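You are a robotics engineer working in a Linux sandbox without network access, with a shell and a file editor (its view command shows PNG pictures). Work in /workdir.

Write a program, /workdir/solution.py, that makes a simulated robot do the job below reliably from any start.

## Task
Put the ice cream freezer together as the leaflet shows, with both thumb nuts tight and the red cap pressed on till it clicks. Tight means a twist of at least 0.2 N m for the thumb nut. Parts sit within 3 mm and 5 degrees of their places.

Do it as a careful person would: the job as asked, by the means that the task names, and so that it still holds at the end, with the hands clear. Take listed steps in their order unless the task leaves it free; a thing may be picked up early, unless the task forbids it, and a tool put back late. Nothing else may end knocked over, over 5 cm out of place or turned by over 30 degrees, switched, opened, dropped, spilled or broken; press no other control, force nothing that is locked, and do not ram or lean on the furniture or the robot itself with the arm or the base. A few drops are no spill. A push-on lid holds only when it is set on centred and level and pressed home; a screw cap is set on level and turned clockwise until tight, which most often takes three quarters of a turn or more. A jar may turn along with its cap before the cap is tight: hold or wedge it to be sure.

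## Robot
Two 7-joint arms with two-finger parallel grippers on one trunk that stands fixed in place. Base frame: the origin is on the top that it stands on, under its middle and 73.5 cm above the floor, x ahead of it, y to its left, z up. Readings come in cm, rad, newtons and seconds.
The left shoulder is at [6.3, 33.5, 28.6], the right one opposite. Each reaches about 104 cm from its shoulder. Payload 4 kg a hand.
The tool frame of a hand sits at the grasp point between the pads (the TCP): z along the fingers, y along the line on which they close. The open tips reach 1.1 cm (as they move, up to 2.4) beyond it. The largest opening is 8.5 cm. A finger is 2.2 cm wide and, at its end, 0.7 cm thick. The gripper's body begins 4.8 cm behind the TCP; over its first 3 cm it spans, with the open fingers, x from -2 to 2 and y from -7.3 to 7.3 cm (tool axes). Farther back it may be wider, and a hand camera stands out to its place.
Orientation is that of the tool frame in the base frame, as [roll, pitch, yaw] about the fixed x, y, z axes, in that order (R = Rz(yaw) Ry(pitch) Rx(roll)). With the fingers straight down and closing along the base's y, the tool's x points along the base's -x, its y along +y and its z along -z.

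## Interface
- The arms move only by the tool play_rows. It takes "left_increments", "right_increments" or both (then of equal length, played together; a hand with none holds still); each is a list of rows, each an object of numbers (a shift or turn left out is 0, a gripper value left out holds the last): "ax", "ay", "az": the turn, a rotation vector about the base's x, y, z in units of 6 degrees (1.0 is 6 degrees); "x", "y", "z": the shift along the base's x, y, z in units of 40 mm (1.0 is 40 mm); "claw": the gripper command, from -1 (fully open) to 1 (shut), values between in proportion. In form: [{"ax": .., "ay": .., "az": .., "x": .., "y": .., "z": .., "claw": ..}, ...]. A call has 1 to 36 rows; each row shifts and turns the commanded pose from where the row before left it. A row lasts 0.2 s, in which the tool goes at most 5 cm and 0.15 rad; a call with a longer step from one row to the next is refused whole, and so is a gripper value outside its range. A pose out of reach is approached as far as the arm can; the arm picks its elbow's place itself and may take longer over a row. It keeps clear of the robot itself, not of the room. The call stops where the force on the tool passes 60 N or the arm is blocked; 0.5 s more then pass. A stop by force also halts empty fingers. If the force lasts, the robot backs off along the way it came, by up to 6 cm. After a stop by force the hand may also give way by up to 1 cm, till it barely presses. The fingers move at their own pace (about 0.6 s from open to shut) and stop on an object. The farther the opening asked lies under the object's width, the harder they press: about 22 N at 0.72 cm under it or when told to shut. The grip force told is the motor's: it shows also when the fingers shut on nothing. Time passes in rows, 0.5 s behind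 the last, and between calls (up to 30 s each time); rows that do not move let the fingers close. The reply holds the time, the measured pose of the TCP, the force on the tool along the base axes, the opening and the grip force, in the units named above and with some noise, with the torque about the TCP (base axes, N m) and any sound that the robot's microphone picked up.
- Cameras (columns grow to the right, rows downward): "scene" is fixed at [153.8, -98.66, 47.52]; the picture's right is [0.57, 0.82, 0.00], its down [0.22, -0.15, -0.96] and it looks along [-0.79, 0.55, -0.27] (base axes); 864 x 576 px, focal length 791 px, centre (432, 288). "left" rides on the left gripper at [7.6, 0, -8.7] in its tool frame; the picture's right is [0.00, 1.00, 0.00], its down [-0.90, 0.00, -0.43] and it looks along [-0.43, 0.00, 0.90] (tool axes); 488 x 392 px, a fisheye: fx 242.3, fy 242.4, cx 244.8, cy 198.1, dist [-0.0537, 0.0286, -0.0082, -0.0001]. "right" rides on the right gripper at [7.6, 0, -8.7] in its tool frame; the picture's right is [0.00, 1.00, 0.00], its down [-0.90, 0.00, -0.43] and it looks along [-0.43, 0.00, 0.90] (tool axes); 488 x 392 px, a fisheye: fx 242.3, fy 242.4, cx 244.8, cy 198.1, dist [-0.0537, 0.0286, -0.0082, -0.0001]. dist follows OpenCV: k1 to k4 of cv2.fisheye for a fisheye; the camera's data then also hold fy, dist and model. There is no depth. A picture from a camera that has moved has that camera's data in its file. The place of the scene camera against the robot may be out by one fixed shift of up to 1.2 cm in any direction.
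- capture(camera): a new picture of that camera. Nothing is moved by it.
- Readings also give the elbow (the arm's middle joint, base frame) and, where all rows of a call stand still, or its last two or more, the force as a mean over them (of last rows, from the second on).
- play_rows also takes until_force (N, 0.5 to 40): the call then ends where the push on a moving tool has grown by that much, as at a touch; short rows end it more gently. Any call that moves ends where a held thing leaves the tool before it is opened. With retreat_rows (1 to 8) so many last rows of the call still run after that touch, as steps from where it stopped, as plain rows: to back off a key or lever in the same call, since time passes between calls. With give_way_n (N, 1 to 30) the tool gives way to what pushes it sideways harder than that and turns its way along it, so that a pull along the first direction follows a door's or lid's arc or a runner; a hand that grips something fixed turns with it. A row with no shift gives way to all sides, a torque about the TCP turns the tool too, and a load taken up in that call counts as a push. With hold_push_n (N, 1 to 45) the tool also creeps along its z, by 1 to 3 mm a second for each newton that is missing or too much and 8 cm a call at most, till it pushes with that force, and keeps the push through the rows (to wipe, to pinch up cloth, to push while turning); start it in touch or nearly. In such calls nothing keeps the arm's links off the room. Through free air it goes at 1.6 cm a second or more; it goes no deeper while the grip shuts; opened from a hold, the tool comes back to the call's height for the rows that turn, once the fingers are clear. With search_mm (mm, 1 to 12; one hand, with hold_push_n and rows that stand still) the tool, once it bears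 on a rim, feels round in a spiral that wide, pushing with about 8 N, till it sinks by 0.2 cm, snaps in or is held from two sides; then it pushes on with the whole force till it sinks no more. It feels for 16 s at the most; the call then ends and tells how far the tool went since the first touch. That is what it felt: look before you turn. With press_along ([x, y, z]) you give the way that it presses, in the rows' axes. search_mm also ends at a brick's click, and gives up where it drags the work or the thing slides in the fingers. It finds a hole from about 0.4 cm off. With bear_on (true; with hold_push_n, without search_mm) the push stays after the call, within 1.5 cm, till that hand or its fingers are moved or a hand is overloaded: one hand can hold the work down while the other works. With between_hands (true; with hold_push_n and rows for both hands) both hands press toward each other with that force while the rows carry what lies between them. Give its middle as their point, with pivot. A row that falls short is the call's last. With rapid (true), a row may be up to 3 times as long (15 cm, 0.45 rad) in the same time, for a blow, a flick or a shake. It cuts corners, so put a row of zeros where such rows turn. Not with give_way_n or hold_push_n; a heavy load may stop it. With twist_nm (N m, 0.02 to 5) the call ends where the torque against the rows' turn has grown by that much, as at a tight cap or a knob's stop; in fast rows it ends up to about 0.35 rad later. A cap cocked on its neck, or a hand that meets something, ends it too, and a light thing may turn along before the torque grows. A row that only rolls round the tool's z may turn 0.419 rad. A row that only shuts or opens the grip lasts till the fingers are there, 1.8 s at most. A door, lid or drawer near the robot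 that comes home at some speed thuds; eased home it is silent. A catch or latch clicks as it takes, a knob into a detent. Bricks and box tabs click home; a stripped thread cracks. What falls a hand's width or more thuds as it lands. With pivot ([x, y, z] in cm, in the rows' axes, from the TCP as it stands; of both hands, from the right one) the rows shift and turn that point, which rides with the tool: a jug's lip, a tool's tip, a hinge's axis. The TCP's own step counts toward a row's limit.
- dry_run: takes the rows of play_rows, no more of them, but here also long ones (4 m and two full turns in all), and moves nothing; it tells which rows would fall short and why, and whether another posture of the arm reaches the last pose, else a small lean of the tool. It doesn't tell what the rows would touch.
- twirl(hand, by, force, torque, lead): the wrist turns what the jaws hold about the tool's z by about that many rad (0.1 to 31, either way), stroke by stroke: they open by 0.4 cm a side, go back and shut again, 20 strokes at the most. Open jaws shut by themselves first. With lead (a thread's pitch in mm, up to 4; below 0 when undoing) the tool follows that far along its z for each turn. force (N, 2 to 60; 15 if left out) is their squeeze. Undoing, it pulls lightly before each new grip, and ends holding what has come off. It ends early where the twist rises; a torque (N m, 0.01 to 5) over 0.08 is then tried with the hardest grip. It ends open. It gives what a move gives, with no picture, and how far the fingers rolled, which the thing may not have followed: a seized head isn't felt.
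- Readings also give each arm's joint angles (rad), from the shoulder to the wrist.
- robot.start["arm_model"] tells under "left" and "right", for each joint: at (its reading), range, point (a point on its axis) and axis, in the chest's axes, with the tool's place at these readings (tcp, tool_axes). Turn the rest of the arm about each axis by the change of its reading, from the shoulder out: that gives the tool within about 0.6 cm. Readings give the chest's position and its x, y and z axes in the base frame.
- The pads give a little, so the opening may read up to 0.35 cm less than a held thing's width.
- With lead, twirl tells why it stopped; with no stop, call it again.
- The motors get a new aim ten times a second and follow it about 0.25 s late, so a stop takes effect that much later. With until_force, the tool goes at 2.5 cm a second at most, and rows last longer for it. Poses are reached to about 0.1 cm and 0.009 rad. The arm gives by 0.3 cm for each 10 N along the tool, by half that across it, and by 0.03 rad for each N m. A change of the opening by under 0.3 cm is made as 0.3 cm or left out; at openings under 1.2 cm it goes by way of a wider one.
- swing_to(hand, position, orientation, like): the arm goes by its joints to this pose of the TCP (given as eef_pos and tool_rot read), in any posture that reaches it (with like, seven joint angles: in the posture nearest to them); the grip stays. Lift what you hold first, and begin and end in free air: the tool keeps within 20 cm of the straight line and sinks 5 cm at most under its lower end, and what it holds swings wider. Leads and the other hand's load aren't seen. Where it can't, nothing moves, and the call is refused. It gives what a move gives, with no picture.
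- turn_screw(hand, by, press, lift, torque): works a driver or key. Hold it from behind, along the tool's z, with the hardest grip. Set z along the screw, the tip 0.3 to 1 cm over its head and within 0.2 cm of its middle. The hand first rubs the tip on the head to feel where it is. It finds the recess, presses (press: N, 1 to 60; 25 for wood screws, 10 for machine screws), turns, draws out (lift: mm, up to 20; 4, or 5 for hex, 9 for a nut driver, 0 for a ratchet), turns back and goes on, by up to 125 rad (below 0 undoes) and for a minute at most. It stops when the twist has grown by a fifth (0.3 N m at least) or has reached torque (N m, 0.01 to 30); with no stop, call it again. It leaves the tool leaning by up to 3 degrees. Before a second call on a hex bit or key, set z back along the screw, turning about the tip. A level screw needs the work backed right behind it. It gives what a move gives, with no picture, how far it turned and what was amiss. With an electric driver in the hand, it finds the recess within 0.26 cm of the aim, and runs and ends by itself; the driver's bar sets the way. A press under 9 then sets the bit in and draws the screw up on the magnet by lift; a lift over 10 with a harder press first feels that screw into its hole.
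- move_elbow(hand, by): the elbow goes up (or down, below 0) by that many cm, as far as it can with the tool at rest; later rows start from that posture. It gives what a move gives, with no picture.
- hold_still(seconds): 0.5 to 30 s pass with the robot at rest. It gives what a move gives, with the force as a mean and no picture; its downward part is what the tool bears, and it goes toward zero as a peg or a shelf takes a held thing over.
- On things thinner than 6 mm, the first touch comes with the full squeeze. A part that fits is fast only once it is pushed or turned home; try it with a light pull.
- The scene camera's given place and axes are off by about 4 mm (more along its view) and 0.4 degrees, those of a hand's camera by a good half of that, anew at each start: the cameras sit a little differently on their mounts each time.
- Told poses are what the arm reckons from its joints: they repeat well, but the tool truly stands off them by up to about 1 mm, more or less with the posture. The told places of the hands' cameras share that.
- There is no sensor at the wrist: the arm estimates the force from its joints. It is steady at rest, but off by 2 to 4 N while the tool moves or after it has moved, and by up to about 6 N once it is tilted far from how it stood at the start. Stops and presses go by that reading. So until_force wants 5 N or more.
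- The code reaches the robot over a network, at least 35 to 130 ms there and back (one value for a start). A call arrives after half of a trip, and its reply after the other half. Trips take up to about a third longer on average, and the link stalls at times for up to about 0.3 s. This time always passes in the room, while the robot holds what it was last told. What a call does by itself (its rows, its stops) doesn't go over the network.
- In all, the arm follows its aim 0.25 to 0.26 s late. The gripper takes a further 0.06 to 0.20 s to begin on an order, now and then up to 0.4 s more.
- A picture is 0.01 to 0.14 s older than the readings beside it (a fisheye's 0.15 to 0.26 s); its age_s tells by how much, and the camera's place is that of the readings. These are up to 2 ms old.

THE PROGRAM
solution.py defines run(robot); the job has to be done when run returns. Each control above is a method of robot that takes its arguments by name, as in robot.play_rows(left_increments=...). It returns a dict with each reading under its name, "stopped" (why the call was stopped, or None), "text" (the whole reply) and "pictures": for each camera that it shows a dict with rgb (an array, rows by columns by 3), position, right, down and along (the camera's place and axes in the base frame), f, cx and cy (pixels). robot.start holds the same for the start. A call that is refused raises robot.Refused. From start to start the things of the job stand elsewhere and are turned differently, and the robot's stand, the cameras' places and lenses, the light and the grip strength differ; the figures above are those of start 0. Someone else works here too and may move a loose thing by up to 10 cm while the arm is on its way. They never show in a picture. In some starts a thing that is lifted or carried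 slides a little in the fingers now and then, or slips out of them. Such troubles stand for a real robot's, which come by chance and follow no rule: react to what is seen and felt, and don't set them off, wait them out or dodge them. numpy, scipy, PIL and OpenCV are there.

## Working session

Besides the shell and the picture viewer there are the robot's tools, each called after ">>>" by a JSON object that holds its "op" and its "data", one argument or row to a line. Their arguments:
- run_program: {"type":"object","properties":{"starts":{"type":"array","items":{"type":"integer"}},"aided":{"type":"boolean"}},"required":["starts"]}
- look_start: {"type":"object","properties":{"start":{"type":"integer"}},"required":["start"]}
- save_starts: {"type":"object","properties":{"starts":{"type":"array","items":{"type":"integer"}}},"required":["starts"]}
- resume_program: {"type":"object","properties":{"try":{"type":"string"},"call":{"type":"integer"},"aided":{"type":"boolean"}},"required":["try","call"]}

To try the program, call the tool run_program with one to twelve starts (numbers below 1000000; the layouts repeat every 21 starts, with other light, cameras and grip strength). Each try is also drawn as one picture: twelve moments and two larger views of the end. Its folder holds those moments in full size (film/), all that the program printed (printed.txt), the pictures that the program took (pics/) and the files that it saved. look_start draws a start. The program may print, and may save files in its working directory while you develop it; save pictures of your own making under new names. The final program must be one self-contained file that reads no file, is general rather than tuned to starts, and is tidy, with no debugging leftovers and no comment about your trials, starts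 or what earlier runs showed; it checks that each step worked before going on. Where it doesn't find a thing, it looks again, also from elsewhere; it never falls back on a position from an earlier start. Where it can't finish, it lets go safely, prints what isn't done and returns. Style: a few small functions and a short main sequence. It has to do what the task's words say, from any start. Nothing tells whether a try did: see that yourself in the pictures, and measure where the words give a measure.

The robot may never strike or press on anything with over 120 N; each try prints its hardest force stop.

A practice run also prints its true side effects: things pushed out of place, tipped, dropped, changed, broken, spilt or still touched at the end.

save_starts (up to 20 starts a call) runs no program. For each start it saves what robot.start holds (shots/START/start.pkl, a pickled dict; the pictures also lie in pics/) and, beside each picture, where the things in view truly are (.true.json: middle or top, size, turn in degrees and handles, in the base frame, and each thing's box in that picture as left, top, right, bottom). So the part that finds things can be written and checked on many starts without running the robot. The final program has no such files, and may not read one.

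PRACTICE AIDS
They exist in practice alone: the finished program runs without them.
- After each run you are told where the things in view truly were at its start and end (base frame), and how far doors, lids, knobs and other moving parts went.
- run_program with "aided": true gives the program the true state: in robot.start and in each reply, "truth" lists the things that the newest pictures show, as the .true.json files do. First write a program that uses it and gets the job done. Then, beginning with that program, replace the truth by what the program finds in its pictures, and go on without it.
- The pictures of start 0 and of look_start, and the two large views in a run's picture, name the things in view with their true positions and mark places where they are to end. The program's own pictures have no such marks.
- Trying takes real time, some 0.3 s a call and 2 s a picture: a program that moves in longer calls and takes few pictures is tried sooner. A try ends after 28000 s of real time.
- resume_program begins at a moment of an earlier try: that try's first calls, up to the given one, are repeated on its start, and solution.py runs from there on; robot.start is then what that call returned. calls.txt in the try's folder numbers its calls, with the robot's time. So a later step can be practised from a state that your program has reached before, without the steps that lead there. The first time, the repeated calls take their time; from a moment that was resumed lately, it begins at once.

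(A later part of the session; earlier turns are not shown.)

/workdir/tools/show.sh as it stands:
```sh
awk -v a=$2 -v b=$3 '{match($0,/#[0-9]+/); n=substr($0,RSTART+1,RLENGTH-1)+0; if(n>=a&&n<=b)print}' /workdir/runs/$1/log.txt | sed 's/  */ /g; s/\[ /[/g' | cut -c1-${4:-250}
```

```bash
cd /workdir && cat src/g_hand.py src/h_job.py
```

```text
# ---------------------------------------------------------------- picking up and setting down

SPARE_OPENING, STANDOFF, TOUCH_N = 1.6, 7.0, 6.0


def lean_of(tools):
    return tilt_of(tools @ DOWN)


def backed(tools, by=STANDOFF):
    return tools @ pose(-by * Z)


class Handler:
    """Picks parts up and sets them down."""

    def __init__(self, mover, scout):
        self.mover, self.scout, self.arm, self.tub = mover, scout, mover.arm, scout.tub

    def strain(self, tools, rise):
        """How awkward it is to work at tool poses, and to leave them backward or upward."""
        return np.max([self.arm.strain(each) for each in (tools, backed(tools), pose(rise * Z) @ tools)], 0)

    def has_room(self, tool, width, obstacles, margin):
        """Whether the hand, opened for a width, can come to a pose from behind."""
        return all(obstacles.gap(self.mover.hand(width + SPARE_OPENING), backed(tool, by)) > margin for by in (0, 1, 2.5, 4.5, 7))

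    def hover_height(self, part):
        """How far over its seat a part is clear of the studs and the shaft."""
        return (18.9 if part.shape in (CAN, DASHER) else 21.3) - part.height

    def seat_costs(self, part, grasps):
        """For each grasp and each of the part's seats, how awkward it is to put it there."""
        return self.strain(part.seats(self.tub) @ grasps[:, None], self.hover_height(part))

    def choose_seat(self, part, grasp, width, obstacles):
        """Which of its seats a part is best put into with a grasp, or None."""
        seats, costs = part.seats(self.tub), self.seat_costs(part, grasp[None])[0]
        tools = seats @ grasp
        costs += 0.2 * np.abs(self.arm.posture(tools) - self.arm.read("joint angles")).max(1)
        free = (k for margin in (0.8, 0.1) for k, in cheapest(costs) if self.has_room(tools[k], width, obstacles, margin))
        return next(free, None)

    def choose_grasp(self, part, shunned):
        """The best grasp of a part, a way to it, and whether it will do for mounting, not just for a better place."""
        tools, leans = part.pose @ part.grasps, lean_of(part.grasps)
        around_it, without_it = self.mover.obstacles(), self.mover.obstacles(part)
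        costs = part.costs + self.strain(tools, 4) + lean_of(tools) ** 2 + np.where(lean_of(tools) < 1.3, 0, np.inf)
        for tool in shunned:
            costs += 3 * np.exp(-np.linalg.norm((tools - tool)[:, :3], axis=(1, 2)) ** 2)
        direct = (leans < 0.27) & (part.costs < MAKESHIFT)
        mounting = np.full(len(tools), np.inf)
        mounting[direct] = self.seat_costs(part, part.grasps[direct]).min(1) + 6 * leans[direct]
        costs = costs + np.array([6 + 2 * leans + 6 * np.maximum(leans - 0.8, 0), mounting])
        for margin, (mounts, k) in product((0.2, 0.05), cheapest(costs)):
            if self.has_room(tools[k], part.widths[k], around_it, margin) and self.mover.way_up(backed(tools[k]), 3, around_it):
                if not mounts or self.choose_seat(part, part.grasps[k], part.widths[k], without_it) is not None:
                    return k, bool(mounts)
        raise Trouble("there is no way to grip it")

    def pick(self, part, k):
        """Take a part up with one of its grasps, after a last look at it."""
        self.arm.grip(part.widths[k] + SPARE_OPENING)
        self.mover.travel(backed(part.pose @ part.grasps[k]))
        before, upright = part.centre, pose(axes=part.pose[:3, :3].T)
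        seen = self.scout.track(part, [self.scout.snap()], doubt_of(0.2 * (X + Y), 0.002, upright), least=0.3)
        if not seen or np.linalg.norm(part.centre - before) > 0.6:
            raise Trouble("it is no longer where it was")
        goal = part.pose @ part.grasps[k]
        self.mover.check(self.arm.move(backed(goal, 0.8), stride=0.5, until_force=8))
        self.lower(goal)
        self.arm.grip(0)
        if not -0.45 < self.arm.opening - part.widths[k] < 0.35 or self.arm.opening < 0.15:
            raise Trouble("the fingers did not close on it as they should")
        self.mover.held, self.mover.in_hand = part, inverse(self.arm.tool) @ part.pose
        self.lift()
        self.scout.gauge_load([self.scout.snap()], aside=0.15)

    def lift(self):
        """Raise the held part straight up till it is free."""
        held, obstacles = self.arm.tool @ self.mover.in_hand, self.mover.obstacles()
        rise = next((rise for rise in range(3, 22) if obstacles.gap(self.mover.held.shape, pose(rise * Z) @ held) > 1.2), 3)
        self.mover.check(self.arm.shift(rise * Z, stride=0.6))

    def lower(self, *goals):
        """Go slowly from pose to pose, till something is touched."""
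        stopped = self.arm.move(*goals, stride=0.12, until_force=TOUCH_N)
        self.mover.check("" if "as much as was asked" in stopped else stopped)

    def release(self):
        """Open the fingers and draw them back."""
        part, self.mover.held = self.mover.held, None
        if part:
            part.pose = self.arm.tool @ self.mover.in_hand
        self.arm.grip(self.arm.opening + SPARE_OPENING)
        self.arm.move(self.arm.within_reach(backed(self.arm.tool)), stride=1.0)

    def resting_places(self):
        """Tool poses that put the held part on a free spot of the board, the most upright and handy first."""
        mover, shape = self.mover, self.mover.held.shape
        spots = apply(mover.board.pose, np.array(list(product(range(-32, 33, 3), range(-12, 13, 3), [BOARD_TOP]))))
        handy = self.arm.strain(pose(spots + 5 * Z) @ DOWN) + self.arm.strain(pose(spots + 22 * Z) @ DOWN)
        taken = np.concatenate([apply(thing.pose, thing.shape.cloud[::5]) for thing in self.scout.others(None)])
        room = np.linalg.norm(spots[:, None, :2] - taken[:, :2], axis=2).min(1)
        inside = (BOARD.corners.max(0) - np.abs(apply(inverse(mover.board.pose), spots)))[:, :2].min(1)
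        handy += 0.5 * np.maximum(min(shape.radius, 5) + 9 - room, 0) + 0.5 * np.maximum(min(shape.radius, 5) + 5 - inside, 0)
        spots, handy = spots[np.argsort(handy)[:30]], np.sort(handy)[:30]
        upright = (level(self.arm.tool @ mover.in_hand) @ inverse(mover.in_hand))[:3, :3]
        tips = turn(np.outer(np.linspace(0, 1, 7), step_of(level(pose(axes=upright) @ DOWN) @ inverse(pose(axes=upright) @ DOWN))[3:]))
        tools = turn(around(12)[:, None, None] * Z) @ tips @ pose(axes=upright)
        parts = tools @ mover.in_hand
        lowest = apply(parts, shape.corners)[..., 2].min(-1)
        drop = np.maximum(lowest + 0.25 - apply(tools, mover.hand().corners)[..., 2].min(-1), 0)
        offsets = -apply(parts, shape.middle[None])[..., 0, :] * (X + Y) + (drop - lowest)[..., None] * Z
        tools = pose(spots[:, None, None] + offsets) @ tools
        costs = handy[:, None, None] + self.strain(tools, 5) + lean_of(tools) ** 2 + 8 * tilt_of(parts) + 3 * drop
        return (tools[index] for index in cheapest(costs))

    def set_down(self):
        """Stand the held part on the board."""
        mover, obstacles = self.mover, self.mover.obstacles()
        for tool in islice(self.resting_places(), 400):
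            feet = apply(tool @ mover.in_hand, mover.held.shape.corners)
            if (ground_height(mover.board, feet).all() and obstacles.gap(mover.held.shape, pose(3 * Z) @ tool @ mover.in_hand) > 2.5
                    and self.has_room(tool, self.arm.opening, obstacles, 0.05) and (legs := mover.route(pose(4 * Z) @ tool))):
                mover.follow(legs)
                self.lower(pose(-0.1 * Z) @ tool)
                return self.release()
        raise Trouble("there is no place to set it down")

    def get_clear(self):
        """Whatever has happened: put down what is still held, and take the open hand out from among the things."""
        if self.mover.held:
            self.lift()
            self.set_down()
        elif self.mover.headroom(self.arm.tool) < 2:
            self.release()


# ---------------------------------------------------------------- the job

ATTEMPTS, PECKS = 10, 45
RUN_DOWN_NM, TIGHT_NM, THREAD_MM, NUT_TRAVEL = 0.07, 0.27, 1.25, 0.7


class Fitter:
    """Mounts the parts on the tub."""

    def __init__(self, robot):
        self.arm, self.spare_arm = Arm(robot, "right"), Arm(robot, "left")
        self.tub, self.parts = freezer()
        self.mover = Mover(self.arm, Thing("board", BOARD), [self.tub, *self.parts])
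        self.scout = Scout(self.mover, self.tub)
        self.handler = Handler(self.mover, self.scout)

    def park_spare_arm(self):
        arm = self.spare_arm
        arm.shift((46 - arm.tool[2, 3]) * Z)
        arm.move(pose((40, 24, 46), arm.tool[:3, :3]))

    def tool_for(self, part, seat, height, offset=0 * Z):
        """The tool pose that holds a part over one of its seats."""
        return pose(height * Z + offset) @ part.seats(self.tub)[seat] @ inverse(self.mover.in_hand)

    def height_of(self, part):
        """How far the held part is over its seat."""
        return (self.arm.tool @ self.mover.in_hand)[2, 3] - self.tub.pose[2, 3] - part.height

    def sight(self, part, seat):
        """From both sides of its seat, measure the held part and what it goes onto."""
        hover, views = self.tool_for(part, seat, self.handler.hover_height(part)), []
        self.mover.travel(hover)
        obstacles, far = self.mover.obstacles(), 2.5 + part.shape.corners[:, 1].max()
        for side in BOTH:
            asides = hover @ pose(np.outer((far, 0.6 * far), side * Y))
            self.mover.glide(next((aside for aside in asides if self.mover.is_straight(hover, aside, obstacles)), hover))
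            views.append(self.scout.snap())
        self.scout.gauge_load(views)
        self.scout.track_tub(views)
        for spot, _ in part.stages:
            self.scout.track(spot.thing, views, doubt_of(0.1 * (X + Y), 0), spot.edges, least=0.3)

    def feel_down(self, part, seat, offset, floor):
        """Lower the held part to a height over its seat; where it catches, lift it a little and try it just beside.

        Returns the offset from the seat with which it got there.
        """
        centre, caught_at, tries, height = offset, np.inf, 0, self.height_of(part)
        self.arm.settle(self.tool_for(part, seat, height, offset))
        while tries <= PECKS:
            way = [self.tool_for(part, seat, each, offset) for each in (height, floor - 0.5)]
            self.handler.lower(pose((height - self.height_of(part)) * Z) @ self.arm.tool, *way)
            if self.height_of(part) > floor + part.slack:
                self.scout.gauge_load([self.scout.snap()])
            reached = self.height_of(part)
            if reached < floor + part.slack:
                return offset
            centre, caught_at, tries = (offset, reached, 1) if reached < caught_at - 0.45 else (centre, caught_at, tries + 1)
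            aside = (0.1 + 0.006 * tries) * np.sqrt(0.755 * tries % 1) * np.array([1.15 * np.cos(3.58 * tries), np.sin(3.58 * tries), 0])
            offset, height = centre + self.arm.tool[:3, :3] @ aside * (X + Y), reached + 0.45
        raise Trouble("it would not go into its place")

    def insert(self, part, seat):
        """Bring the held part down into its seat, stage by stage; what the aim was off in one is allowed for in the next."""
        error = 0 * Z
        self.mover.glide(self.tool_for(part, seat, self.handler.hover_height(part)))
        for spot, floor in part.stages:
            aim = spot.place - part.spot.place
            error = self.feel_down(part, seat, aim + error, floor) - aim

    def lies_in_seat(self, part, rise=0.0):
        errors = step_of(inverse(part.seats(self.tub)) @ part.pose) - np.append(rise * Z, 0 * Z)
        error = errors[np.abs(errors[:, 5]).argmin()]
        askew = np.linalg.norm(error[3:5]) > 0.12 or len(errors) == 2 and abs(error[5]) > 0.08
        return np.linalg.norm(error[:2]) < 0.4 and abs(error[2]) < 0.3 and not askew

    def is_seated(self, part, rise=0.0):
        """Look whether a part sits in its place, and if it seems not to, again from elsewhere."""
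        for _ in range(2):
            views = self.scout.views_of(part.pose[:3, 3] * (X + Y) + 22.5 * Z, 17, [None] * 2, part)
            self.scout.track_tub(views)
            if self.scout.track(part, views, doubt_of(0.15, (0.01, 0.01, 0.03)), least=0.3) and self.lies_in_seat(part, rise):
                return True
        return False

    def put_on(self, part, shunned):
        """One try to mount a part; one that lies badly is only brought to a better place. Returns whether it is on."""
        self.scout.locate(part)
        part.mounted = self.lies_in_seat(part)
        if part.mounted:
            return True
        grasp, mounts = self.handler.choose_grasp(part, shunned)
        shunned.append(part.pose @ part.grasps[grasp])
        self.handler.pick(part, grasp)
        seat = self.handler.choose_seat(part, inverse(self.mover.in_hand), self.arm.opening, self.mover.obstacles())
        if not mounts or seat is None:
            self.handler.set_down()
            return False
        self.sight(part, seat)
        self.insert(part, seat)
        self.handler.release()
        part.mounted, part.pose[2, 3] = True, self.tub.pose[2, 3] + part.height
        return self.is_seated(part)

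    def persist(self, step, part, *details):
        """Try a step with a part till it works."""
        troubled = False
        for _ in range(ATTEMPTS):
            try:
                if troubled:
                    self.handler.get_clear()
                troubled = False
                if step(part, *details):
                    return
            except Trouble as trouble:
                print(f"{part.name}: {trouble}; trying again")
                troubled = True
        raise Failure(f"all tries with the {part.name} went wrong")

    def reach_over(self, part, opening, height):
        """Bring the fingers, pointing down, over a mounted part and their tips to a height over its foot."""
        self.arm.grip(opening)
        x, y, _ = part.seats(self.tub)[0, :3, 3]
        tools = pose((x, y, part.pose[2, 3] + height + tip_reach(opening))) @ turn(around(24)[:, None] * Z) @ DOWN
        tools, obstacles = np.array([self.arm.within_reach(tool) for tool in tools]), self.mover.obstacles(part)
        costs = self.arm.strain(tools) + np.abs(self.arm.posture(tools)[:, 6])
        tool = next((tools[k] for k, in cheapest(costs) if obstacles.gap(self.mover.hand(), tools[k]) > 0.2), None)
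        if tool is None:
            raise Trouble("it cannot be reached")
        above = self.arm.within_reach(pose(4 * Z) @ tool)
        self.mover.travel(above)
        self.arm.settle(above)
        self.handler.lower(tool)
        self.arm.settle(pose((tool[0, 3], tool[1, 3], self.arm.tool[2, 3]), tool[:3, :3]))

    def twirl(self, by, torque):
        """Turn the nut between the fingers clockwise; returns whether the twist rose to the torque."""
        return "rose to the torque" in self.arm.call("twirl", hand="right", by=by, torque=torque, lead=THREAD_MM)

    def tighten(self, nut):
        """Run a nut down its stud and twist it till the wrist feels the torque; returns whether it is down and tight."""
        self.reach_over(nut, 4.0, 0.45)
        tight = any(self.twirl(15, RUN_DOWN_NM) for _ in range(4)) and any(self.twirl(0.4, TIGHT_NM) for _ in range(3))
        self.handler.release()
        return self.is_seated(nut, -NUT_TRAVEL) and tight

    def press_home(self, cap, forces):
        """Press the cap with the shut finger tips, harder at each try; returns whether it has clicked."""
        if not self.has_clicked():
            self.reach_over(cap, 0, 2.2)
            self.arm.shift(-2 * Z, stride=0.08, until_force=next(forces, 35))
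            self.arm.shift(5 * Z)
        return self.has_clicked() and self.is_seated(cap)

    def has_clicked(self):
        return any("snap" in sound for sound in self.arm.sounds)

    def fit(self, part):
        """Put a part on, and fasten it if it is a nut or the cap."""
        self.arm.sounds.clear()
        self.persist(self.put_on, part, [])
        if part.shape is NUT:
            self.persist(self.tighten, part)
        if part.shape is CAP:
            self.persist(self.press_home, part, iter((15, 22, 30)))

    def withdraw(self):
        """Leave the hand empty and clear of everything."""
        try:
            self.handler.get_clear()
        except Trouble:
            self.arm.shift(-self.arm.tool[2, 3] * Z, stride=0.3, until_force=TOUCH_N)
            self.handler.release()


def run(robot):
    fitter = Fitter(robot)
    to_do = list(fitter.parts)
    try:
        fitter.park_spare_arm()
        fitter.scout.survey()
        while to_do:
            fitter.fit(to_do[0])
            to_do.pop(0)
        print("The freezer is put together.")
    except (Failure, Trouble) as reason:
        print(f"Stopped, as {reason}. Not fitted: {', '.join(part.name for part in to_do)}.")
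    fitter.withdraw()
```

```bash
cd /workdir && cat src/c_vision.py
```

```text
# ---------------------------------------------------------------- pictures

GOOD_FIT, FAIR_FIT = 0.56, 0.4
SHADES = {  # each colour as it runs from deep shade to glare, in RGB
    BLUE: [(35, 52, 75), (70, 100, 135), (91, 129, 168), (111, 154, 190), (160, 195, 225)],
    WOOD: [(70, 48, 28), (134, 96, 58), (165, 126, 78), (195, 158, 102), (222, 200, 165)],
    PINE: [(12, 3, 1), (50, 18, 4), (100, 52, 13), (141, 88, 35), (190, 135, 75)],
    GREEN: [(10, 29, 22), (30, 64, 46), (44, 90, 64), (67, 110, 88), (165, 190, 172)],
    RED: [(48, 7, 11), (92, 16, 18), (144, 26, 24), (175, 50, 48), (210, 125, 125)],
    BRASS: [(150, 90, 10), (95, 55, 5), (37, 29, 6), (78, 57, 9), (125, 94, 20), (200, 168, 55), (255, 230, 95),
            (254, 252, 200), (255, 255, 255)],
    CREAM: [(110, 104, 72), (154, 143, 102), (192, 186, 140), (215, 209, 163), (245, 240, 204), (232, 218, 160),
            (205, 190, 130), (160, 143, 90)],
    STEEL: [(33, 41, 52), (50, 62, 78), (75, 84, 95), (110, 110, 112), (205, 205, 208)],
    WHITE: [(85, 85, 85), (120, 120, 120), (152, 152, 150), (185, 186, 185), (235, 235, 233)],
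    BROWN: [(26, 10, 7), (52, 23, 12), (89, 44, 23), (123, 68, 45), (165, 118, 98)],
    BLACK: [(2, 2, 2), (8, 8, 7), (16, 17, 16), (30, 31, 29), (60, 60, 57)],
}


@lru_cache(None)
def colour_evidence():
    """For each RGB value (in steps of 8), how much it speaks for each colour against board and table: -1 to 1.

    One more row at the end stands for pixels that tell nothing.
    """
    rgb = 8.0 * np.indices((32, 32, 32)).reshape(3, -1).T + 3.5
    to_tints = np.array([[0.4, 0.4, 0.4], [0.7, 0, -0.7], [0.9, -1.8, 0.9]]).T
    likeness = np.zeros((len(rgb), len(SHADES)))
    for colour, shades in SHADES.items():
        for shade in np.concatenate([np.linspace(a, b, 5) for a, b in zip(shades, shades[1:])]):
            spread = 5 + 0.06 * shade.mean()
            likeness[:, colour] += (1 + (((rgb - shade) @ to_tints / spread) ** 2).sum(1) / 6) ** -4.5 / spread ** 3
    ground = 2 * likeness[:, [BLUE, WOOD]].sum(1, keepdims=True) - 2 * likeness * np.isin(list(SHADES), (BLUE, WOOD)) + 2e-5
    return np.vstack([(likeness - ground) / (likeness + ground), np.zeros(len(SHADES))]).astype(np.float32)


def camera_pose(picture):
    axes = np.column_stack([picture["right"], picture["down"], picture["along"]])
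    return pose(picture["position"], Rotation.from_matrix(axes).as_matrix())


class View:
    """One picture of the hand's fisheye camera. Its riders are the hand and what that held, as they stood."""

    def __init__(self, picture, riders, mount):
        self.told, self.riders, self.mount = camera_pose(picture), riders, mount
        self.focal, self.centre = np.array([picture["f"], picture["fy"]]), np.array([picture["cx"], picture["cy"]])
        self.lens = np.append(picture["dist"][::-1], 1)
        self.image = cv2.GaussianBlur(picture["rgb"].astype(np.float32), (0, 0), 0.7)

    @property
    def camera(self):
        return self.told @ self.mount

    @property
    def eye(self):
        return self.camera[:3, 3]

    def from_hand(self):
        """The same view in the tool frame."""
        view, hand = copy(self), self.riders[0]
        view.told, view.riders = inverse(hand.pose) @ self.told, [Thing(hand.name, hand.shape, pose())]
        return view

    def pixels(self, local):
        aside = np.maximum(np.hypot(local[..., 0], local[..., 1]), 1e-9)
        angle = np.minimum(np.arctan2(aside, local[..., 2]), 1.4)
        return local[..., :2] * (angle * np.polyval(self.lens, angle ** 2) / aside)[..., None] * self.focal + self.centre

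    def project(self, points, T=np.eye(4)):
        """The pixels of points that are given in the frame T."""
        return self.pixels(apply(inverse(self.camera) @ T, points))

    def shows(self, pixels):
        inside = (pixels > 4).all(-1) & (pixels < np.array(self.image.shape[1::-1]) - 5).all(-1)
        return inside & (np.linalg.norm((pixels - self.centre) / self.focal, axis=-1) < 1)

    def silhouette(self, things):
        mask = np.zeros(self.image.shape[:2], np.uint8)
        for thing in things:
            for hull, _ in thing.shape.solids:
                ends = hull.edges()[:, :2]
                pixels = self.project(np.linspace(ends[:, 0], ends[:, 1], 5).reshape(-1, 3), thing.pose)
                if self.shows(pixels).any():
                    cv2.fillConvexPoly(mask, cv2.convexHull(np.int32(pixels.round())), 1)
        return cv2.dilate(mask, None) > 0

    def colour_codes(self, known):
        """Each pixel's row in colour_evidence, with the hand, the known things and the leaflet's paper blanked out."""
        codes = self.image.astype(int) // 8 @ [1024, 32, 1]
        paper = self.silhouette([Thing("leaflet", LEAFLET_SIDE, pose())]) & (colour_evidence()[codes, WHITE] > -0.5)
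        unseen = ~self.shows(np.dstack(np.indices(codes.shape)[::-1])) | self.silhouette([*self.riders, *known])
        return np.where(paper | unseen, -1, codes)

    def nearest_edges(self, pixels, across, reach):
        """How far across from some pixels the picture has its edge, and how clear that is (0 to 1)."""
        steps, along = np.arange(-reach - 1, reach + 1.01, 0.5), across[:, ::-1] * [1, -1]
        strips = [(pixels + side * along)[:, None] + steps[:, None] * across[:, None] for side in (-1, 0, 1)]
        profile = np.mean([cv2.remap(self.image, strip.astype(np.float32), None, cv2.INTER_CUBIC) for strip in strips], 0)
        slope = np.linalg.norm(profile[:, 2:] - profile[:, :-2], axis=2)
        before, here, after, steps = slope[:, :-2], slope[:, 1:-1], slope[:, 2:], steps[2:-2]
        merit = ((here >= before) & (here > after)) * np.sqrt(here) * np.exp(-(steps / reach) ** 2)
        best = np.arange(len(pixels)), merit.argmax(1)
        offsets = steps[best[1]] + 0.25 * (before - after)[best] / np.minimum((before - 2 * here + after)[best], -1e-6)
        return np.where(merit[best] > 0, offsets, reach), np.clip((here[best] - 3) / 12, 0, 1) * (merit[best] > 0)


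def outline(shape, T, view, others):
    """Which edge points of a shape a view shows, and how much each counts: the contour most."""
    eye = apply(inverse(T), view.eye[None])[0]
    left, right = (shape.faces * unit(eye - shape.edge)).sum(2)
    chosen = np.flatnonzero((left * right < 0) | (shape.sharp & (np.minimum(left, right) > 0.15)))
    chosen = chosen[view.shows(view.project(shape.edge[chosen], T))]
    points = shape.edge[chosen] + 0.04 * unit(shape.faces[:, chosen].sum(0))
    hidden = shape.hides(points, eye)
    for other in (*view.riders, *others):
        hidden |= other.hides(apply(T, points), view.eye)
    chosen = chosen[~hidden]
    return chosen, np.where((left * right)[chosen] < 0, 1, 0.3)


def edge_misfit(shape, T, view, chosen, reach):
    """The picture's edges against the shape's: offsets in pixels, clearness, and their change with a nudge of T."""
    points = shape.edge[chosen]
    pixels = view.project(points, T)
    slopes = np.stack([view.project(points + 0.01 * axis, T) - pixels for axis in np.eye(3)], 1) / 0.01
    across = unit(np.einsum("nk,nkd->nd", shape.tangent[chosen], slopes))[:, ::-1] * [1, -1]
    by_shift = np.einsum("nkd,nd->nk", slopes, across)
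    return *view.nearest_edges(pixels, across, reach), np.hstack([by_shift, np.cross(points, by_shift)])


def refine(shape, T, views, others, doubt, reaches=(4, 3, 2, 1.5, 1.5), calibrate=False):
    """Fit a pose to the edges in some views, staying within its doubt.

    Returns the pose and the share of its outline that lies on edges. With calibrate, the camera's mount is fitted too.
    """
    doubts = block_diag(doubt, doubt_of((0.25, 0.25, 0.5), 0.004) * (1 if calibrate else 1e-4))
    stiffness = inverse(doubts @ doubts.T)
    start, share = T, 0.0
    for count, reach in enumerate(reaches):
        if count % 2 == 0:
            outlines = [outline(shape, T, view, others) for view in views]
        gone = np.append(step_of(inverse(start) @ T), step_of(views[0].mount) * calibrate)
        matrix, pull, matched, total = stiffness.copy(), -stiffness @ gone, 0.0, 20.0
        for view, (chosen, counts) in zip(views, outlines):
            if len(chosen):
                offsets, clearness, slopes = edge_misfit(shape, T, view, chosen, reach)
                slopes = np.hstack([slopes, -slopes @ step_change(inverse(T) @ view.camera)])
                weights = 2 * counts * clearness / (1 + (3 * offsets / reach) ** 2) ** 2
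                matrix, pull = matrix + slopes.T * weights @ slopes, pull + slopes.T * weights @ offsets
                matched, total = matched + counts * clearness @ np.exp(-offsets ** 2), total + counts.sum()
        step, share = np.linalg.solve(matrix, pull), matched / total
        T = T @ nudge(step[:6])
        if calibrate:
            views[0].mount[:] = views[0].mount @ nudge(step[6:])
    return T, share


def refit(shape, T, views, others, doubt, tries=20, enough=GOOD_FIT):
    """Like refine, but a fit that is not good enough is tried again from other starts, up to three times its doubt away."""
    best = refine(shape, T, views, others, doubt)
    for step in np.random.default_rng(0).uniform(-1, 1, (tries, 6)) * np.linspace(1.5, 3, tries)[:, None]:
        if best[1] < enough:
            best = max(best, refine(shape, T @ nudge(doubt @ step), views, others, doubt, (8, 6, 4, 3, 2, 1.5, 1.5)),
                       key=lambda fit: fit[1] - 0.002 * np.sum(np.linalg.solve(doubt, step_of(inverse(T) @ fit[0])) ** 2))
    return best


def doubt_of(shift, spin, frame=np.eye(4)):
    """How unsure a pose is, as a matrix: by some cm along and some rad about the axes of a frame that is given in it."""
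    return step_change(frame) * np.maximum([*np.broadcast_to(shift, 3), *np.broadcast_to(spin, 3)], 1e-3)


# ---------------------------------------------------------------- finding a shape in pictures

class Search:
    """Looks for a shape between two corners in some views: by its colours first, then by its edges.

    Between corners that are above the table, it may lie in or on the known things.
    """

    def __init__(self, shape, low, high, views, known, board):
        self.shape, self.low, self.high = shape, np.array(low, float), np.array(high, float)
        self.views, self.known, self.board, self.aloft = views, known, board, self.low[2] > 0
        self.codes = [view.colour_codes([thing for thing in known if thing.shape is shape or not self.aloft]) for view in views]
        self.rng = np.random.default_rng(len(views))

    def evidence(self, points, poses, colours):
        """For each view, how well its pixels agree with the colours of points, and how near these are."""
        for view, codes in zip(self.views, self.codes):
            local = apply(inverse(view.camera) @ poses, points)
            column, row = np.moveaxis((view.pixels(local) + 0.5).astype(int), -1, 0)
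            found = codes[row.clip(0, len(codes) - 1), column.clip(0, codes.shape[1] - 1)]
            yield colour_evidence()[found, colours], 900 / np.einsum("...k,...k", local, local).clip(100)

    def votes(self, points):
        """How many views show the shape's main colour at points, less those that do not."""
        return sum(agreement for agreement, _ in self.evidence(points, pose(), self.shape.main_colour))

    def coverage(self, poses, count=SAMPLES):
        """How much of the pictures the shape at each pose covers: with the right colours less the wrong, and in all."""
        shape, right, whole = self.shape, 0, 1e-6
        centres = apply(poses, shape.middle[None])[:, 0]
        for view, (agreement, nearness) in zip(self.views, self.evidence(shape.skin[:count], poses, shape.colour[:count])):
            side = (np.einsum("nk,nkd->nd", view.eye - centres, poses[:, :3, :3]) @ SIDES.T).argmax(1)
            sizes = nearness * shape.seen[side, :count]
            right = right + (sizes * np.maximum(agreement, 0.4 * agreement)).mean(1)
            whole = whole + (sizes * (agreement != 0)).mean(1)
        return right - np.linalg.norm(centres - centres.clip(self.low, self.high), axis=1), whole

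    def settle(self, poses, aloft):
        """The poses, set down on the board or the table; a share of them may stay aloft."""
        corners = apply(poses, self.shape.corners[::1 + len(self.shape.corners) // 70])
        lift = (ground_height(self.board, corners) - corners[..., 2]).max(-1)
        return pose(np.where(self.rng.random(lift.shape) < aloft + self.aloft, lift.clip(0), lift)[..., None] * Z) @ poses

    def seeds(self, tumbled):
        """Poses strewn over the places that show the shape's main colour."""
        shape, rng, count = self.shape, self.rng, 3000 if tumbled else 1500
        points = rng.uniform(self.low, self.high, (int(np.clip(30 * np.prod(self.high - self.low) / shape.area, 1e4, 1e5)), 3))
        odds = self.votes(points).clip(0.03, 3) ** 4
        spots = rng.choice(points, count, p=odds / odds.sum())
        turns = pose(axes=Rotation.random(count, rng).as_matrix()) if tumbled else turn(rng.uniform(0, 7, (count, 1)) * Z)
        poses = pose(spots) @ turns @ pose(-rng.choice(shape.skin[shape.colour == shape.main_colour], count))
        return self.settle(poses, 0.3 * tumbled)

    def shaken(self, poses, scale, tumbled):
        """Each pose changed at random about the shape's middle."""
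        shape, size = self.shape, poses.shape[:-2] + (6,)
        steps = self.rng.normal(size=size) * self.rng.random(size) ** 2 * scale * [*[shape.radius ** 0.7] * 3, tumbled, tumbled, 1]
        return self.settle(poses @ pose(shape.middle) @ nudge(steps) @ pose(-shape.middle), 0.4 * tumbled)

    def improve(self, poses, scale, tumbled):
        """For each pose, the best of some random changes to it, and its merit."""
        changed = self.shaken(np.repeat(poses[:, None], 24, 1), scale, tumbled)
        changed[:, 0] = poses
        merits = self.coverage(changed.reshape(-1, 4, 4))[0].reshape(-1, 24)
        return changed[np.arange(len(poses)), merits.argmax(1)], merits.max(1)

    def candidates(self, tumbled):
        """Some unlike poses that agree well with the colours, either upright or any way up."""
        poses = self.seeds(tumbled)
        merits = self.coverage(poses, SAMPLES // 3)[0]
        for keep, scale in zip((60, 60, 40, 30, 24, 24, 24, 20, 20, 20), np.geomspace(0.9, 0.12, 10)):
            poses, merits = self.improve(poses[np.argsort(-merits)[:keep]], scale, tumbled)
        poses = poses[np.argsort(-merits)[:20 if tumbled else 10]]
        return poses[spread_out(apply(poses, self.shape.radius * np.array([0 * Z, Z])).reshape(-1, 6), 6)[:6 if tumbled else 4]]

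    def fit(self, T, loose):
        """A pose fitted to the edges, after its quality (0 to 1), which also weighs its colours."""
        radius = self.shape.radius
        doubt = doubt_of(0.3 * radius ** 0.5 * np.array([1, 1, loose]), 0.3 * np.array([loose, loose, 1]))
        T, share = refine(self.shape, T, self.views, self.known, doubt, np.geomspace(3.5 + 0.6 * min(radius, 20), 1.5, 6))
        right, whole = self.coverage(T[None])
        return share * np.clip(0.5 + right[0] / whole[0], 0, 1) * (1 - 0.02 * tilt_of(T)), T

    def best(self, loose, patience):
        """The likeliest pose after its quality; a poor one is shaken and fitted again. What is loose may lie any way up."""
        shape, poses = self.shape, self.candidates(False)
        if loose:
            tumbled = self.candidates(True)
            poses = np.concatenate([poses, tumbled, tumbled @ pose(shape.middle) @ turn(np.pi * X) @ pose(-shape.middle)])
        fits = [self.fit(T, loose) for T in poses]
        for _ in range(patience):
            fits.sort(key=lambda fit: -fit[0])
            if fits[0][0] < GOOD_FIT:
                fits.append(self.fit(self.shaken(fits[int(4 * self.rng.random() ** 2)][1], 3 / shape.radius ** 0.85, loose), loose))
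        return max(fits, key=lambda fit: fit[0])


def find_board(views, known):
    """The pose of the board, from its blue as seen from above, and how well it fits."""
    grid = np.dstack(np.meshgrid(*(np.arange(low, high, 0.5) for low, high in TABLE.T[:2]), BOARD_TOP))
    blue = cv2.morphologyEx(np.uint8(Search(BOARD, *TABLE, views, known, None).votes(grid) > 0.5), cv2.MORPH_OPEN, np.ones((5, 5)))
    centre, size, angle = cv2.minAreaRect(np.float32(grid[blue > 0, :2]))
    T = pose([*centre, 0]) @ turn(np.radians(angle + 90 * (size[0] < size[1])) * Z)
    return refine(BOARD, T, views, known, doubt_of(X + Y, 0.1 * Z), np.geomspace(14, 2, 8))


def ground_height(board, points):
    """The height of the board or the bare table under points."""
    if board.pose is None:
        return 0 * points[..., 2]
    return BOARD_TOP * (np.abs(apply(inverse(board.pose), points))[..., :2] < BOARD.corners.max(0)[:2]).all(-1)
```

```bash
cd /workdir && bash tools/show.sh 032_start25 508 524 230; echo; bash tools/show.sh 032_start40 340 354 230; python tools/sum.py '032_start40' | tail -3
```

```text
[1440.4 1196 #511] search q 0.75 fit 0.78/16 p99-101 crank [91.85 -31.12 1.79] tilt 88.7 yaw 54.0 | err [0.05 -0.02 -0.01] true tilt 89 yaw 54.0
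[1440.4 1196 #511] choose_grasp (np.int64(4610), False) cost 6.0 lean 90 tool tilt 48 q [-0.3 1.4 -0. 0.6 -0.9 1. -1.5]
[1440.4 1196 #511] > pick crank
[1447.8 1199 #515] track True fit 0.79/1 p102 crank [91.81 -31.12 1.79] tilt 88.7 yaw 54.0 | err [0.01 -0.02 -0.01] true tilt 89 yaw 54.0
[1453.3 1200 #517] lower short [0.04 0.06 0.04] F [0.6 -1.1 1.2]
[1457.3 1204 #521] gauge_load fits [0.69 0.69 0.7 ] p103 in hand [0.56 0.87 1.53] z [0.99 -57.29] crank [91.84 -31.09 4.75] tilt 89.5 yaw 53.6 | err [0.04 0.01 0.05] true tilt 89 yaw 54.0
[1457.3 1204 #521] pick opening 1.61
[1457.3 1204 #521] > set_down
[1457.3 1206 #522] ~ play_rows ['heard: thud'] stopped in row 10 (right hand): the held thing left the tool; the commanded pose is now the measured one
[1460.1 1206 #522] ! set_down it slipped out of the fingers
[1460.1 1206 #522] > get_clear
[1460.1 1207 #523] ~ play_rows ['heard: thud'] 
[1463.2 1207 #524] > locate crank

[750.5 768 #341] search q 0.69 fit 0.69/16 p63-65 first thumb nut [55.89 -35.95 1.89] tilt 1.9 yaw -104.4 | err [-0.01 -0.05 -0.11] true tilt 0 yaw 158.0
[750.5 768 #341] choose_grasp (np.int64(4104), True) cost 0.0 lean 0 tool tilt 0 q [-0.1 0.8 -0. 1.7 -0. 0.7 0.1]
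[750.5 768 #341] > pick first thumb nut
[756.2 771 #345] track True fit 0.68/1 p66 first thumb nut [55.85 -35.97 1.89] tilt 0.0 yaw -104.4 | err [-0.05 -0.07 -0.11] true tilt 0 yaw 158.0
[761.4 773 #347] lower short [0.01 0.02 -0.01] F [-0.6 -0.2 0.5]
[765.8 776 #351] gauge_load fits [0.59 0.64 0.68] p67 in hand [-0.04 -0.04 2.81] z [2.04 -0.23] first thumb nut [55.84 -36.04 4.87] tilt 1.7 yaw -104.3 | err [0.04 -0.04 -0.13] true tilt 1 yaw 158.0
[765.8 776 #351] pick opening 2.81
[765.8 776 #351] > sight first thumb nut
[765.8 777 #352] ~ play_rows ['heard: thud'] stopped in row 5 (right hand): the held thing left the tool; the commanded pose is now the measured one
[767.9 777 #352] ! sight it slipped out of the fingers
[767.9 777 #352] > get_clear
[767.9 777 #353] ~ play_rows ['heard: thud, thud, thud'] 
[771.2 778 #354] > locate first thumb nut
   #542 search q 0.11 fit 0.31/152 p113-115 first thumb nut [32.54 -2.54 1.37] tilt 82.3 yaw -57.8 | err [-34.26 33.66 -0.63] true tilt 0 yaw -25.0
1248s #542 > get_clear
1259s #544 end
```

```bash
cd /workdir && cat dev/tracer.py | head -150; ls runs | tail -30 | tr '\n' ' '; ls runs/032_start25 | head
```

```text
"""Wraps core with logging (log.txt) and picture keeping (trace.pkl)."""
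import core,time,pickle,traceback,functools,os
from core import *
np.set_printoptions(precision=2,suppress=True,linewidth=200)
NAMES={'tub':'pine','can':'cream can','dasher':'dasher','lid':'can lid','bridge':'top bridge','crank':'freezer crank','red cap':'crank cap'}
S=dict(truth=[],t0=time.time(),arm=None,n=0,depth=0,pics=[],fits=[],last=None)
def log(*a):
    t=S['arm'].reply['time_s'] if S['arm'] else 0
    print(f"[{t:6.1f} {time.time()-S['t0']:4.0f} #{S['n']}]",' '*S['depth'],*a,file=open('log.txt','a'))
def versus(thing,T=None):
    T=thing.pose if T is None else T
    if T is None: return 'none'
    c=T[:3]@np.append(thing.shape.middle,1); key=NAMES.get(thing.name,'thumb')
    ts=[t for t in S['truth'] if t['name'].startswith(key) and 'centre' in t]
    s=f"{thing.name} {c} tilt {np.degrees(tilt_of(T)):.1f} yaw {np.degrees(yaw_of(T)):.1f}"
    if ts:
        t=min(ts,key=lambda t:np.linalg.norm(c-t['centre'])); s+=f" | err {c-t['centre']} true tilt {t['tilt']} yaw {t['yaw']}"
    return s
def wrap(cls,name,after=None,enter=False):
    f=getattr(cls,name)
    @functools.wraps(f)
    def g(self,*a,**k):
        if enter: log('>',name,*[x.name for x in a if isinstance(x,Thing)]); S['depth']+=1
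        try: r=f(self,*a,**k)
        except Trouble as e:
            if enter: log('! ',name,e)
            raise
        finally:
            if enter: S['depth']-=1
        if after:
            s=after(self,r,*a,**k)
            if s: log(name,s)
        return r
    setattr(cls,name,g)
class Robot:
    def __init__(s,r): s._r=r; s.start=r.start; s.Refused=r.Refused
    def __getattr__(s,n):
        f=getattr(s._r,n)
        def g(**k):
            try: r=f(**k)
            except s.Refused as e: log('   ~ REFUSED',n,e,S['arm'].read('joint angles'),np.round(k.get('like',0),2),np.round(k.get('position',0),1)); raise
            S['n']+=1
            if n=='capture': S['truth']=r.get('truth',[]); S['last']=r['pictures'][k['camera']]
            else:
                extra=[l for l in r['text'].splitlines() if l.startswith(('heard','fingers rolled','strokes'))]
                st=r['stopped'] or ''
                if extra or st and 'as much as was asked' not in st: log('   ~',n,extra,st[:110])
            return r
        return g
def on_snap(self,v):
    m=self.mover; S['pics'].append(dict(pic={k:x for k,x in S['last'].items() if k!='rgb'},jpg=cv2.imencode('.png',S['last']['rgb'])[1],tool=v.riders[0].pose,opening=self.arm.opening,mount=self.mount.copy(),truth=S['truth'],
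        held=m.held and m.held.name,in_hand=m.in_hand,n=S['n'],things={t.name:t.pose for t in m.things+[m.board]})); v.index=len(S['pics'])-1
_refine=core.refine
def refine2(*a,**k):
    r=_refine(*a,**k); S['fits'].append(r[1]); return r
core.refine=refine2
_refit=core.refit; S['refits']=[]
def refit2(*a,**k):
    r=_refit(*a,**k); S['refits'].append(r[1]); return r
core.refit=refit2
def shares():
    f=S['fits'][:]; S['fits'].clear(); return f"fit {max(f):.2f}/{len(f)}" if f else ''
def install():
    wrap(Scout,'snap',on_snap)
    wrap(Scout,'survey',lambda s,r: f"mount {step_of(s.mount)*[1,1,1,57,57,57]}\n"+'\n'.join('      '+versus(t) for t in s.mover.things),True)
    wrap(Scout,'search',lambda s,r,t,views,*a,**k: f"q {r[0]:.2f} {shares()} p{views[0].index}-{views[-1].index} "+versus(t,r[1]))
    wrap(Scout,'locate',None,True)
    wrap(Scout,'track',lambda s,r,t,views,*a,**k: f"{r} {shares()} p{views[-1].index} "+versus(t))
    def load(s,r,views,**k):
        f=S['refits'][-3:]; S['fits'].clear(); h=s.mover.in_hand
        return f"fits {np.array(f)} p{views[-1].index} in hand {h[:3,3]} z {np.degrees(h[:2,2])} "+versus(s.mover.held,views[-1].riders[0].pose@h)
    wrap(Scout,'gauge_load',load)
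    wrap(Handler,'choose_grasp',lambda s,r,p,*a: f"{r} cost {p.costs[r[0]]:.1f} lean {np.degrees(lean_of(p.grasps[r[0]])):.0f} tool tilt {np.degrees(lean_of(p.pose@p.grasps[r[0]])):.0f} q {s.arm.posture(p.pose@p.grasps[r[0]]).round(1)}")
    wrap(Handler,'pick',lambda s,r,*a: f"opening {s.arm.opening}",True); wrap(Handler,'set_down',None,True)
    def low(s,r,*goals):
        goal=goals[-1]; x=f"short {(s.arm.tool-goal)[:3,3]} F {s.arm.read('contact_force')}"
        return x+(f" part at {(s.arm.tool@s.mover.in_hand)[:3,3]}" if s.mover.held else '')
    wrap(Handler,'lower',low)
    for n in ('sight','insert','fit','tighten','press_home'): wrap(Fitter,n,None,True)
    wrap(Handler,'get_clear',None,True); wrap(Mover,'follow',lambda s,r,legs: s.held and f"{['swing' if l.ndim==1 else l[:3,3].round(0).tolist() for l in legs]}")
    wrap(Fitter,'is_seated',lambda s,r,p,*a: f"{r} off seat {p.pose[:3,3]-p.seats(s.tub)[0,:3,3]} off tub {p.pose[:2,3]-s.tub.pose[:2,3]}")
    init=Fitter.__init__
    def init2(self,robot): init(self,robot); S['arm']=self.arm; S['fitter']=self
    Fitter.__init__=init2
def run(robot,main=None):
    install()
    try: (main or core.run)(Robot(robot))
    except Exception: print(traceback.format_exc()[-700:]); log(traceback.format_exc())
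    pickle.dump(S['pics'],open('trace.pkl','wb')); log('end')
029_start7 029_start8 030_start1 030_start13 030_start7 030_start9 031_start1 031_start13 031_start14 031_start15 031_start17 031_start18 031_start2 031_start3 031_start4 031_start5 031_start6 031_start9 032_start21 032_start22 032_start24 032_start25 032_start26 032_start29 032_start31 032_start33 032_start37 032_start38 032_start40 032_start41 calls.txt
film
film.png
log.txt
pics
printed.txt
solution.py
trace.pkl
```

```bash
cd /workdir && cat dev/sim.py; cat dev/mock.py; cat tools/ed.py; cat tools/build.py
```

```text
"""Kinematic stand-in: true poses instead of vision. sim.py MODE first last"""
import sys,json,core,traceback,warnings; warnings.simplefilter("ignore")
from mock import *
from collect import from_truth
def rest(shape,T,board,rng):
    pts=shape.cloud[::max(1,len(shape.cloud)//500)]; pts=np.vstack([pts,shape.corners]); com=shape.skin.mean(0)
    def drop(Ts):
        P=apply(Ts,pts); return pose((ground_height(board,P)-P[...,2]).max(-1)[...,None]*Z)@Ts
    h=lambda Ts: apply(Ts,com[None])[...,0,2]
    T=drop(T); sc=0.05
    for _ in range(400):
        c=apply(T,com[None])[0]; a=around(24,rng.random())
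        C=drop(pose(c)@turn(sc*np.column_stack([np.cos(a),np.sin(a),0*a]))@pose(-c)@T); k=h(C).argmin()
        if h(C)[k]<h(T)-1e-5: T=C[k]
        else:
            sc/=2
            if sc<0.002: break
    return drop(level(T)) if tilt_of(T)<0.03 else T
def layout(n,rng):
    th=json.load(open(f'/workdir/shots/{n}/pics/000_scene.true.json'))['things']; out={}; nuts=['first thumb nut','second thumb nut']
    for side in ('right','left'): th+=[t for t in json.load(open(f'/workdir/shots/{n}/pics/000_{side}.true.json'))['things'] if not any(u['name']==t['name'] and u.get('centre')==t.get('centre') for u in th)]
    for t in th:
        name=next((k for k,v in NAMES.items() if t['name'].startswith(v)),None) or (nuts.pop(0) if t['name'].startswith('thumb') else None)
        if name: out[name]=pose(t['centre'])@turn(np.radians(t['yaw'])*Z)@turn(np.radians(t['tilt'])*X)@(turn(rng.uniform(0,7)*Z) if name=='dasher' and t['tilt']>20 else pose())@pose(-SHAPE[name].middle)
    if 'board' not in out: out['board']=pose((52,-20.5,0))
    board=Thing('board',BOARD,out['board'])
    runs=sorted(glob.glob(f'/workdir/runs/03[1-9]_start{n}/trace.pkl'))
    for k in list(out):
        if k!='board' and tilt_of(out[k])>0.02:
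            out[k]=rest(SHAPE[k],out[k],board,rng)
            if runs:
                for e in trace(runs[0].split('/')[-2]):
                    T=e['things'][k]
                    if T is not None and not e['held']==k and np.linalg.norm(apply(T,SHAPE[k].middle[None])-apply(out[k],SHAPE[k].middle[None]))<1.5 and tilt_of(T)>0.1: best=T
                out[k]=locals().get('best',out[k]); best=None if 0 else out[k]; del best
    return out
class Sim:
    def __init__(s,n,world,rng,verbose=False):
        s.f=f=Fitter(Mock(n)); s.world=world; s.rng=rng; s.notes=[]; s.v=verbose; s.picks=0; s.target=None; s.worst={}
        s.by={t.name:t for t in f.mover.things+[f.mover.board]}
        for k,t in s.by.items(): t.pose=world.get(k)
        arm,sc,h,m=f.arm,f.scout,f.handler,f.mover
        arm.reply=dict(arm.reply,stopped=None,text=''); set_tool(arm,pose((35,-25,34))@DOWN,8.5)
        def go(T,joints=None): set_tool(arm,T,None,joints); s.watch()
        def call(control,**k):
            if control=='play_rows':
                for r in k['right_increments']:
                    if 'claw' in r:
                        o=(1-r['claw'])/2*8.5; arm.reply['right_grip_width']=s.width if o<0.1 and s.target else o; continue
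                    T=arm.tool; T=pose(T[:3,3]+4*np.array([r['x'],r['y'],r['z']]),(turn(np.radians(6*np.array([r['ax'],r['ay'],r['az']])))@T)[:3,:3])
                    q=arm.posture(T); old=arm.read('joint angles'); 
                    if np.abs(q-old).max()>1.5:
                        for alt in (q+[0,0,0,0,a*np.pi,-2*q[5]*(a%2),b*np.pi] for a in (-2,-1,0,1,2) for b in (-2,-1,0,1,2) if (a+b)%2==0):
                            if np.abs(alt-old).max()<np.abs(q-old).max(): q=alt
                    if q[3]<0.05: s.note('overreach')
                    if (np.abs(q)>arm.limits[:,1]+0.02).any(): s.note(f'joint limit {np.flatnonzero(np.abs(q)>arm.limits[:,1]+0.02)}')
                    go(T,q)
            if control=='swing_to':
                for q in np.linspace(arm.read('joint angles'),k['like'],8)[1:]: go(arm.tool_at(q),q)
                go(pose(k['position'],Rotation.from_euler('xyz',k['orientation']).as_matrix()),np.array(k['like']))
            if control=='twirl':
                s.note(f'twirl tilt {np.degrees(lean_of(arm.tool)):.0f}') if lean_of(arm.tool)>0.01 else 0
                return 'rose to the torque'
            return ''
        arm.call=call
        class V:
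            def __init__(v): v.eye=apply(arm.tool,CAMERA[None])[0]
        sc.snap=lambda: V()
        sc.search=lambda t,views,near=None,**k: (0.7,world[t.name])
        def track(t,*a,**k): sc.update(t,world[t.name]); return True
        sc.track=track; sc.gauge_load=lambda *a,**k: None
        pick,release,lower=h.pick,h.release,h.lower
        def pick2(part,k):
            s.target,s.width=part,part.widths[k]; s.picks+=1
            s.say(f'pick {part.name} at {part.centre.round(0)} tilt {np.degrees(tilt_of(part.pose)):.0f} k {k} cost {part.costs[k]:.1f} w {part.widths[k]} lean {np.degrees(lean_of(part.grasps[k])):.0f} tool {np.degrees(lean_of(part.pose@part.grasps[k])):.0f}')
            try: pick(part,k)
            finally: s.target=None
        def release2():
            part=m.held; release()
            if part:
                world[part.name]=part.pose=part.pose if f.lies_in_seat(part) and 0 else part.pose
                if abs(part.pose[2,3]-f.tub.pose[2,3]-part.height)<0.7 and np.linalg.norm((part.pose-part.seats(f.tub)[0])[:2,3])<0.5: world[part.name]=part.pose=pose((f.tub.pose[2,3]+part.height-part.pose[2,3])*Z)@part.pose
                else:
                    s.say(f'  set down at {part.centre.round(0)} tilt {np.degrees(tilt_of(part.pose)):.0f} foot {apply(part.pose,part.shape.corners)[:,2].min():.1f} tool {np.degrees(lean_of(arm.tool)):.0f}')
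                    world[part.name]=rest(part.shape,part.pose,m.board,rng)
        h.pick,h.release=pick2,release2
        f.is_seated0=f.is_seated
        def is_seated(part,rise=0.0):
            world[part.name]=pose((f.tub.pose[2,3]+part.height+rise-world[part.name][2,3])*Z)@world[part.name]
            return f.is_seated0(part,rise)
        f.is_seated=is_seated
        clicks=iter([False]+[True]*99); f.has_clicked=lambda: next(clicks)
        core.print=lambda x: s.note('! '+x)
    def say(s,x):
        s.story.append(x)
        if s.v: print('     ',x,flush=True)
    story=[]
    def note(s,x):
        if x not in s.notes: s.notes.append(x); s.say(x)
    def watch(s):
        arm,m=s.f.arm,s.f.mover; T=arm.tool; q=arm.read('joint angles')
        wrist=T[:3,3]-HAND_LENGTH*T[:3,2]
        if wrist[2]<32:
            elbow=arm.shoulder+UPPER_ARM*np.array([np.sin(q[1])*np.cos(q[0]),np.sin(q[1])*np.sin(q[0]),np.cos(q[1])]); P=np.linspace(wrist,elbow,10)
            g=min(np.linalg.norm(apply(t.pose,t.shape.cloud[::4])[:,None]-P,axis=2).min() for t in m.standing())-5
            if g<0.5: s.note('forearm close')
    def mount(s,names):
        for p in s.f.parts:
            if p.name in names: p.pose=s.world[p.name]=pose(-0.7*(p.shape is NUT)*Z)@p.seats(s.f.tub)[0]; p.mounted=True
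    def fit(s,part):
        s.story=[]; s.notes=[]; s.picks=0
        try: s.f.fit(part); return True
        except (Failure,Trouble) as e: s.note(f'FAIL {e}'); return False
def whole(n,v):
    rng=np.random.default_rng(n); s=Sim(n,layout(n,rng),rng,v); t0=time.time(); out=[]
    for k,p in enumerate(s.f.parts):
        if p.pose is None: s.mount([p.name]); out.append(f'{p.name[:6]}:?'); continue
        ok=s.fit(p); out.append(f'{p.name[:6]}:{s.picks}'+(str(s.notes) if s.notes else ''))
        if not ok: s.f.mover.held=None; s.mount([p.name]); set_tool(s.f.arm,pose((35,-25,34))@DOWN,8.5)
    print(n,' '.join(out),f'{time.time()-t0:.0f}s',flush=True)
def random_case(seed,v,only=None):
    rng=np.random.default_rng(seed); n=seed%21; W=layout(n,rng); s=Sim(n,W,rng,v); t0=time.time(); k=rng.integers(8) if only is None else only; p=s.f.parts[k]; s.mount([q.name for q in s.f.parts[:k]])
    if p.pose is None: return
    for _ in range(200):
        c=p.centre+rng.random()*(s.f.tub.centre-p.centre)*rng.integers(2)+np.append(rng.uniform(-8,8,2),0)
        R=pose(axes=Rotation.random(1,rng).as_matrix()[0]) if rng.random()<0.6 else turn(rng.uniform(0,7)*Z)
        T=rest(p.shape,pose(c)@R@pose(-p.shape.middle),s.f.mover.board,rng); P=apply(T,p.shape.cloud)
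        if -39<c[1]<-3 and -5<c[0]<95 and min(t.shape.distance(apply(inverse(t.pose),P)).min() for t in s.f.scout.others(p))>0.3 and np.linalg.norm((c-s.f.tub.centre)[:2])>9: break
    else: return
    W[p.name]=p.pose=T; d=f'{seed} L{n} {p.name} at {p.centre.round(0)} tilt {np.degrees(tilt_of(T)):.0f}'
    ok=s.fit(p); print('ok  ' if ok else 'FAIL',d,'picks',s.picks,[x[:60] for x in s.notes if not x.startswith('FAIL')],f'{time.time()-t0:.0f}s',flush=True)
if __name__=='__main__':
    mode=sys.argv[1]; ids=eval(sys.argv[2]); v=len(sys.argv)>3
    for i in ids:
        try: whole(i,v) if mode=='whole' else random_case(i,v,None if mode=='random' else int(mode))
        except Exception: print(i,traceback.format_exc()[-600:])
from dv import *
class Mock:
    class Refused(Exception): pass
    def __init__(s,start=0): s.start=pickle.load(open(f'/workdir/shots/{start%21}/start.pkl','rb'))
def set_tool(arm,T,opening=None,joints=None):
    arm.reply=dict(arm.reply); arm.reply['right_eef_pos']=T[:3,3].tolist(); arm.reply['right_tool_rot']=Rotation.from_matrix(T[:3,:3]).as_euler('xyz').tolist()
    arm.reply['right_joint angles']=(arm.posture(T) if joints is None else joints).tolist()
    if opening is not None: arm.reply['right_grip_width']=opening
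def fitter_at(run,i):
    """Fitter in the state of picture i (things as known at the NEXT picture if there is one)."""
    tr=trace(run); e=tr[i]; f=Fitter(Mock(int(run.split('start')[1])))
    for t in f.mover.things+[f.mover.board]: t.pose=e['things'][t.name]
    set_tool(f.arm,e['tool'],e['opening']); f.scout.mount[:]=e['mount']
    f.by={t.name:t for t in f.mover.things}
    if e['held']: f.mover.held=f.by[e['held']]; f.mover.in_hand=e['in_hand']
    return f
a,b,c,d,e,f,g,h=['/workdir/src/'+n for n in ('a_geometry.py','b_parts.py','c_vision.py','d_arm.py','e_cell.py','f_scout.py','g_hand.py','h_job.py')]
def sub(path,old,new,count=1):
    s=open(path).read()
    assert old in s,(path,old[:70])
    open(path,'w').write(s.replace(old,new,count))
def between(path,start,end,new):
    s=open(path).read(); i=s.index(start); j=s.index(end,i) if end else len(s)
    open(path,'w').write(s[:i]+new+s[j:])
import glob,sys
src=''.join(open(f).read() for f in sorted(glob.glob('/workdir/src/[a-z]_*.py')))
open('/workdir/dev/core.py','w').write(src.rstrip('\n')+'\n')
if len(sys.argv)>1: open('/workdir/solution.py','w').write(src.rstrip('\n')+'\n')
print(src.count('\n'),'lines')
```

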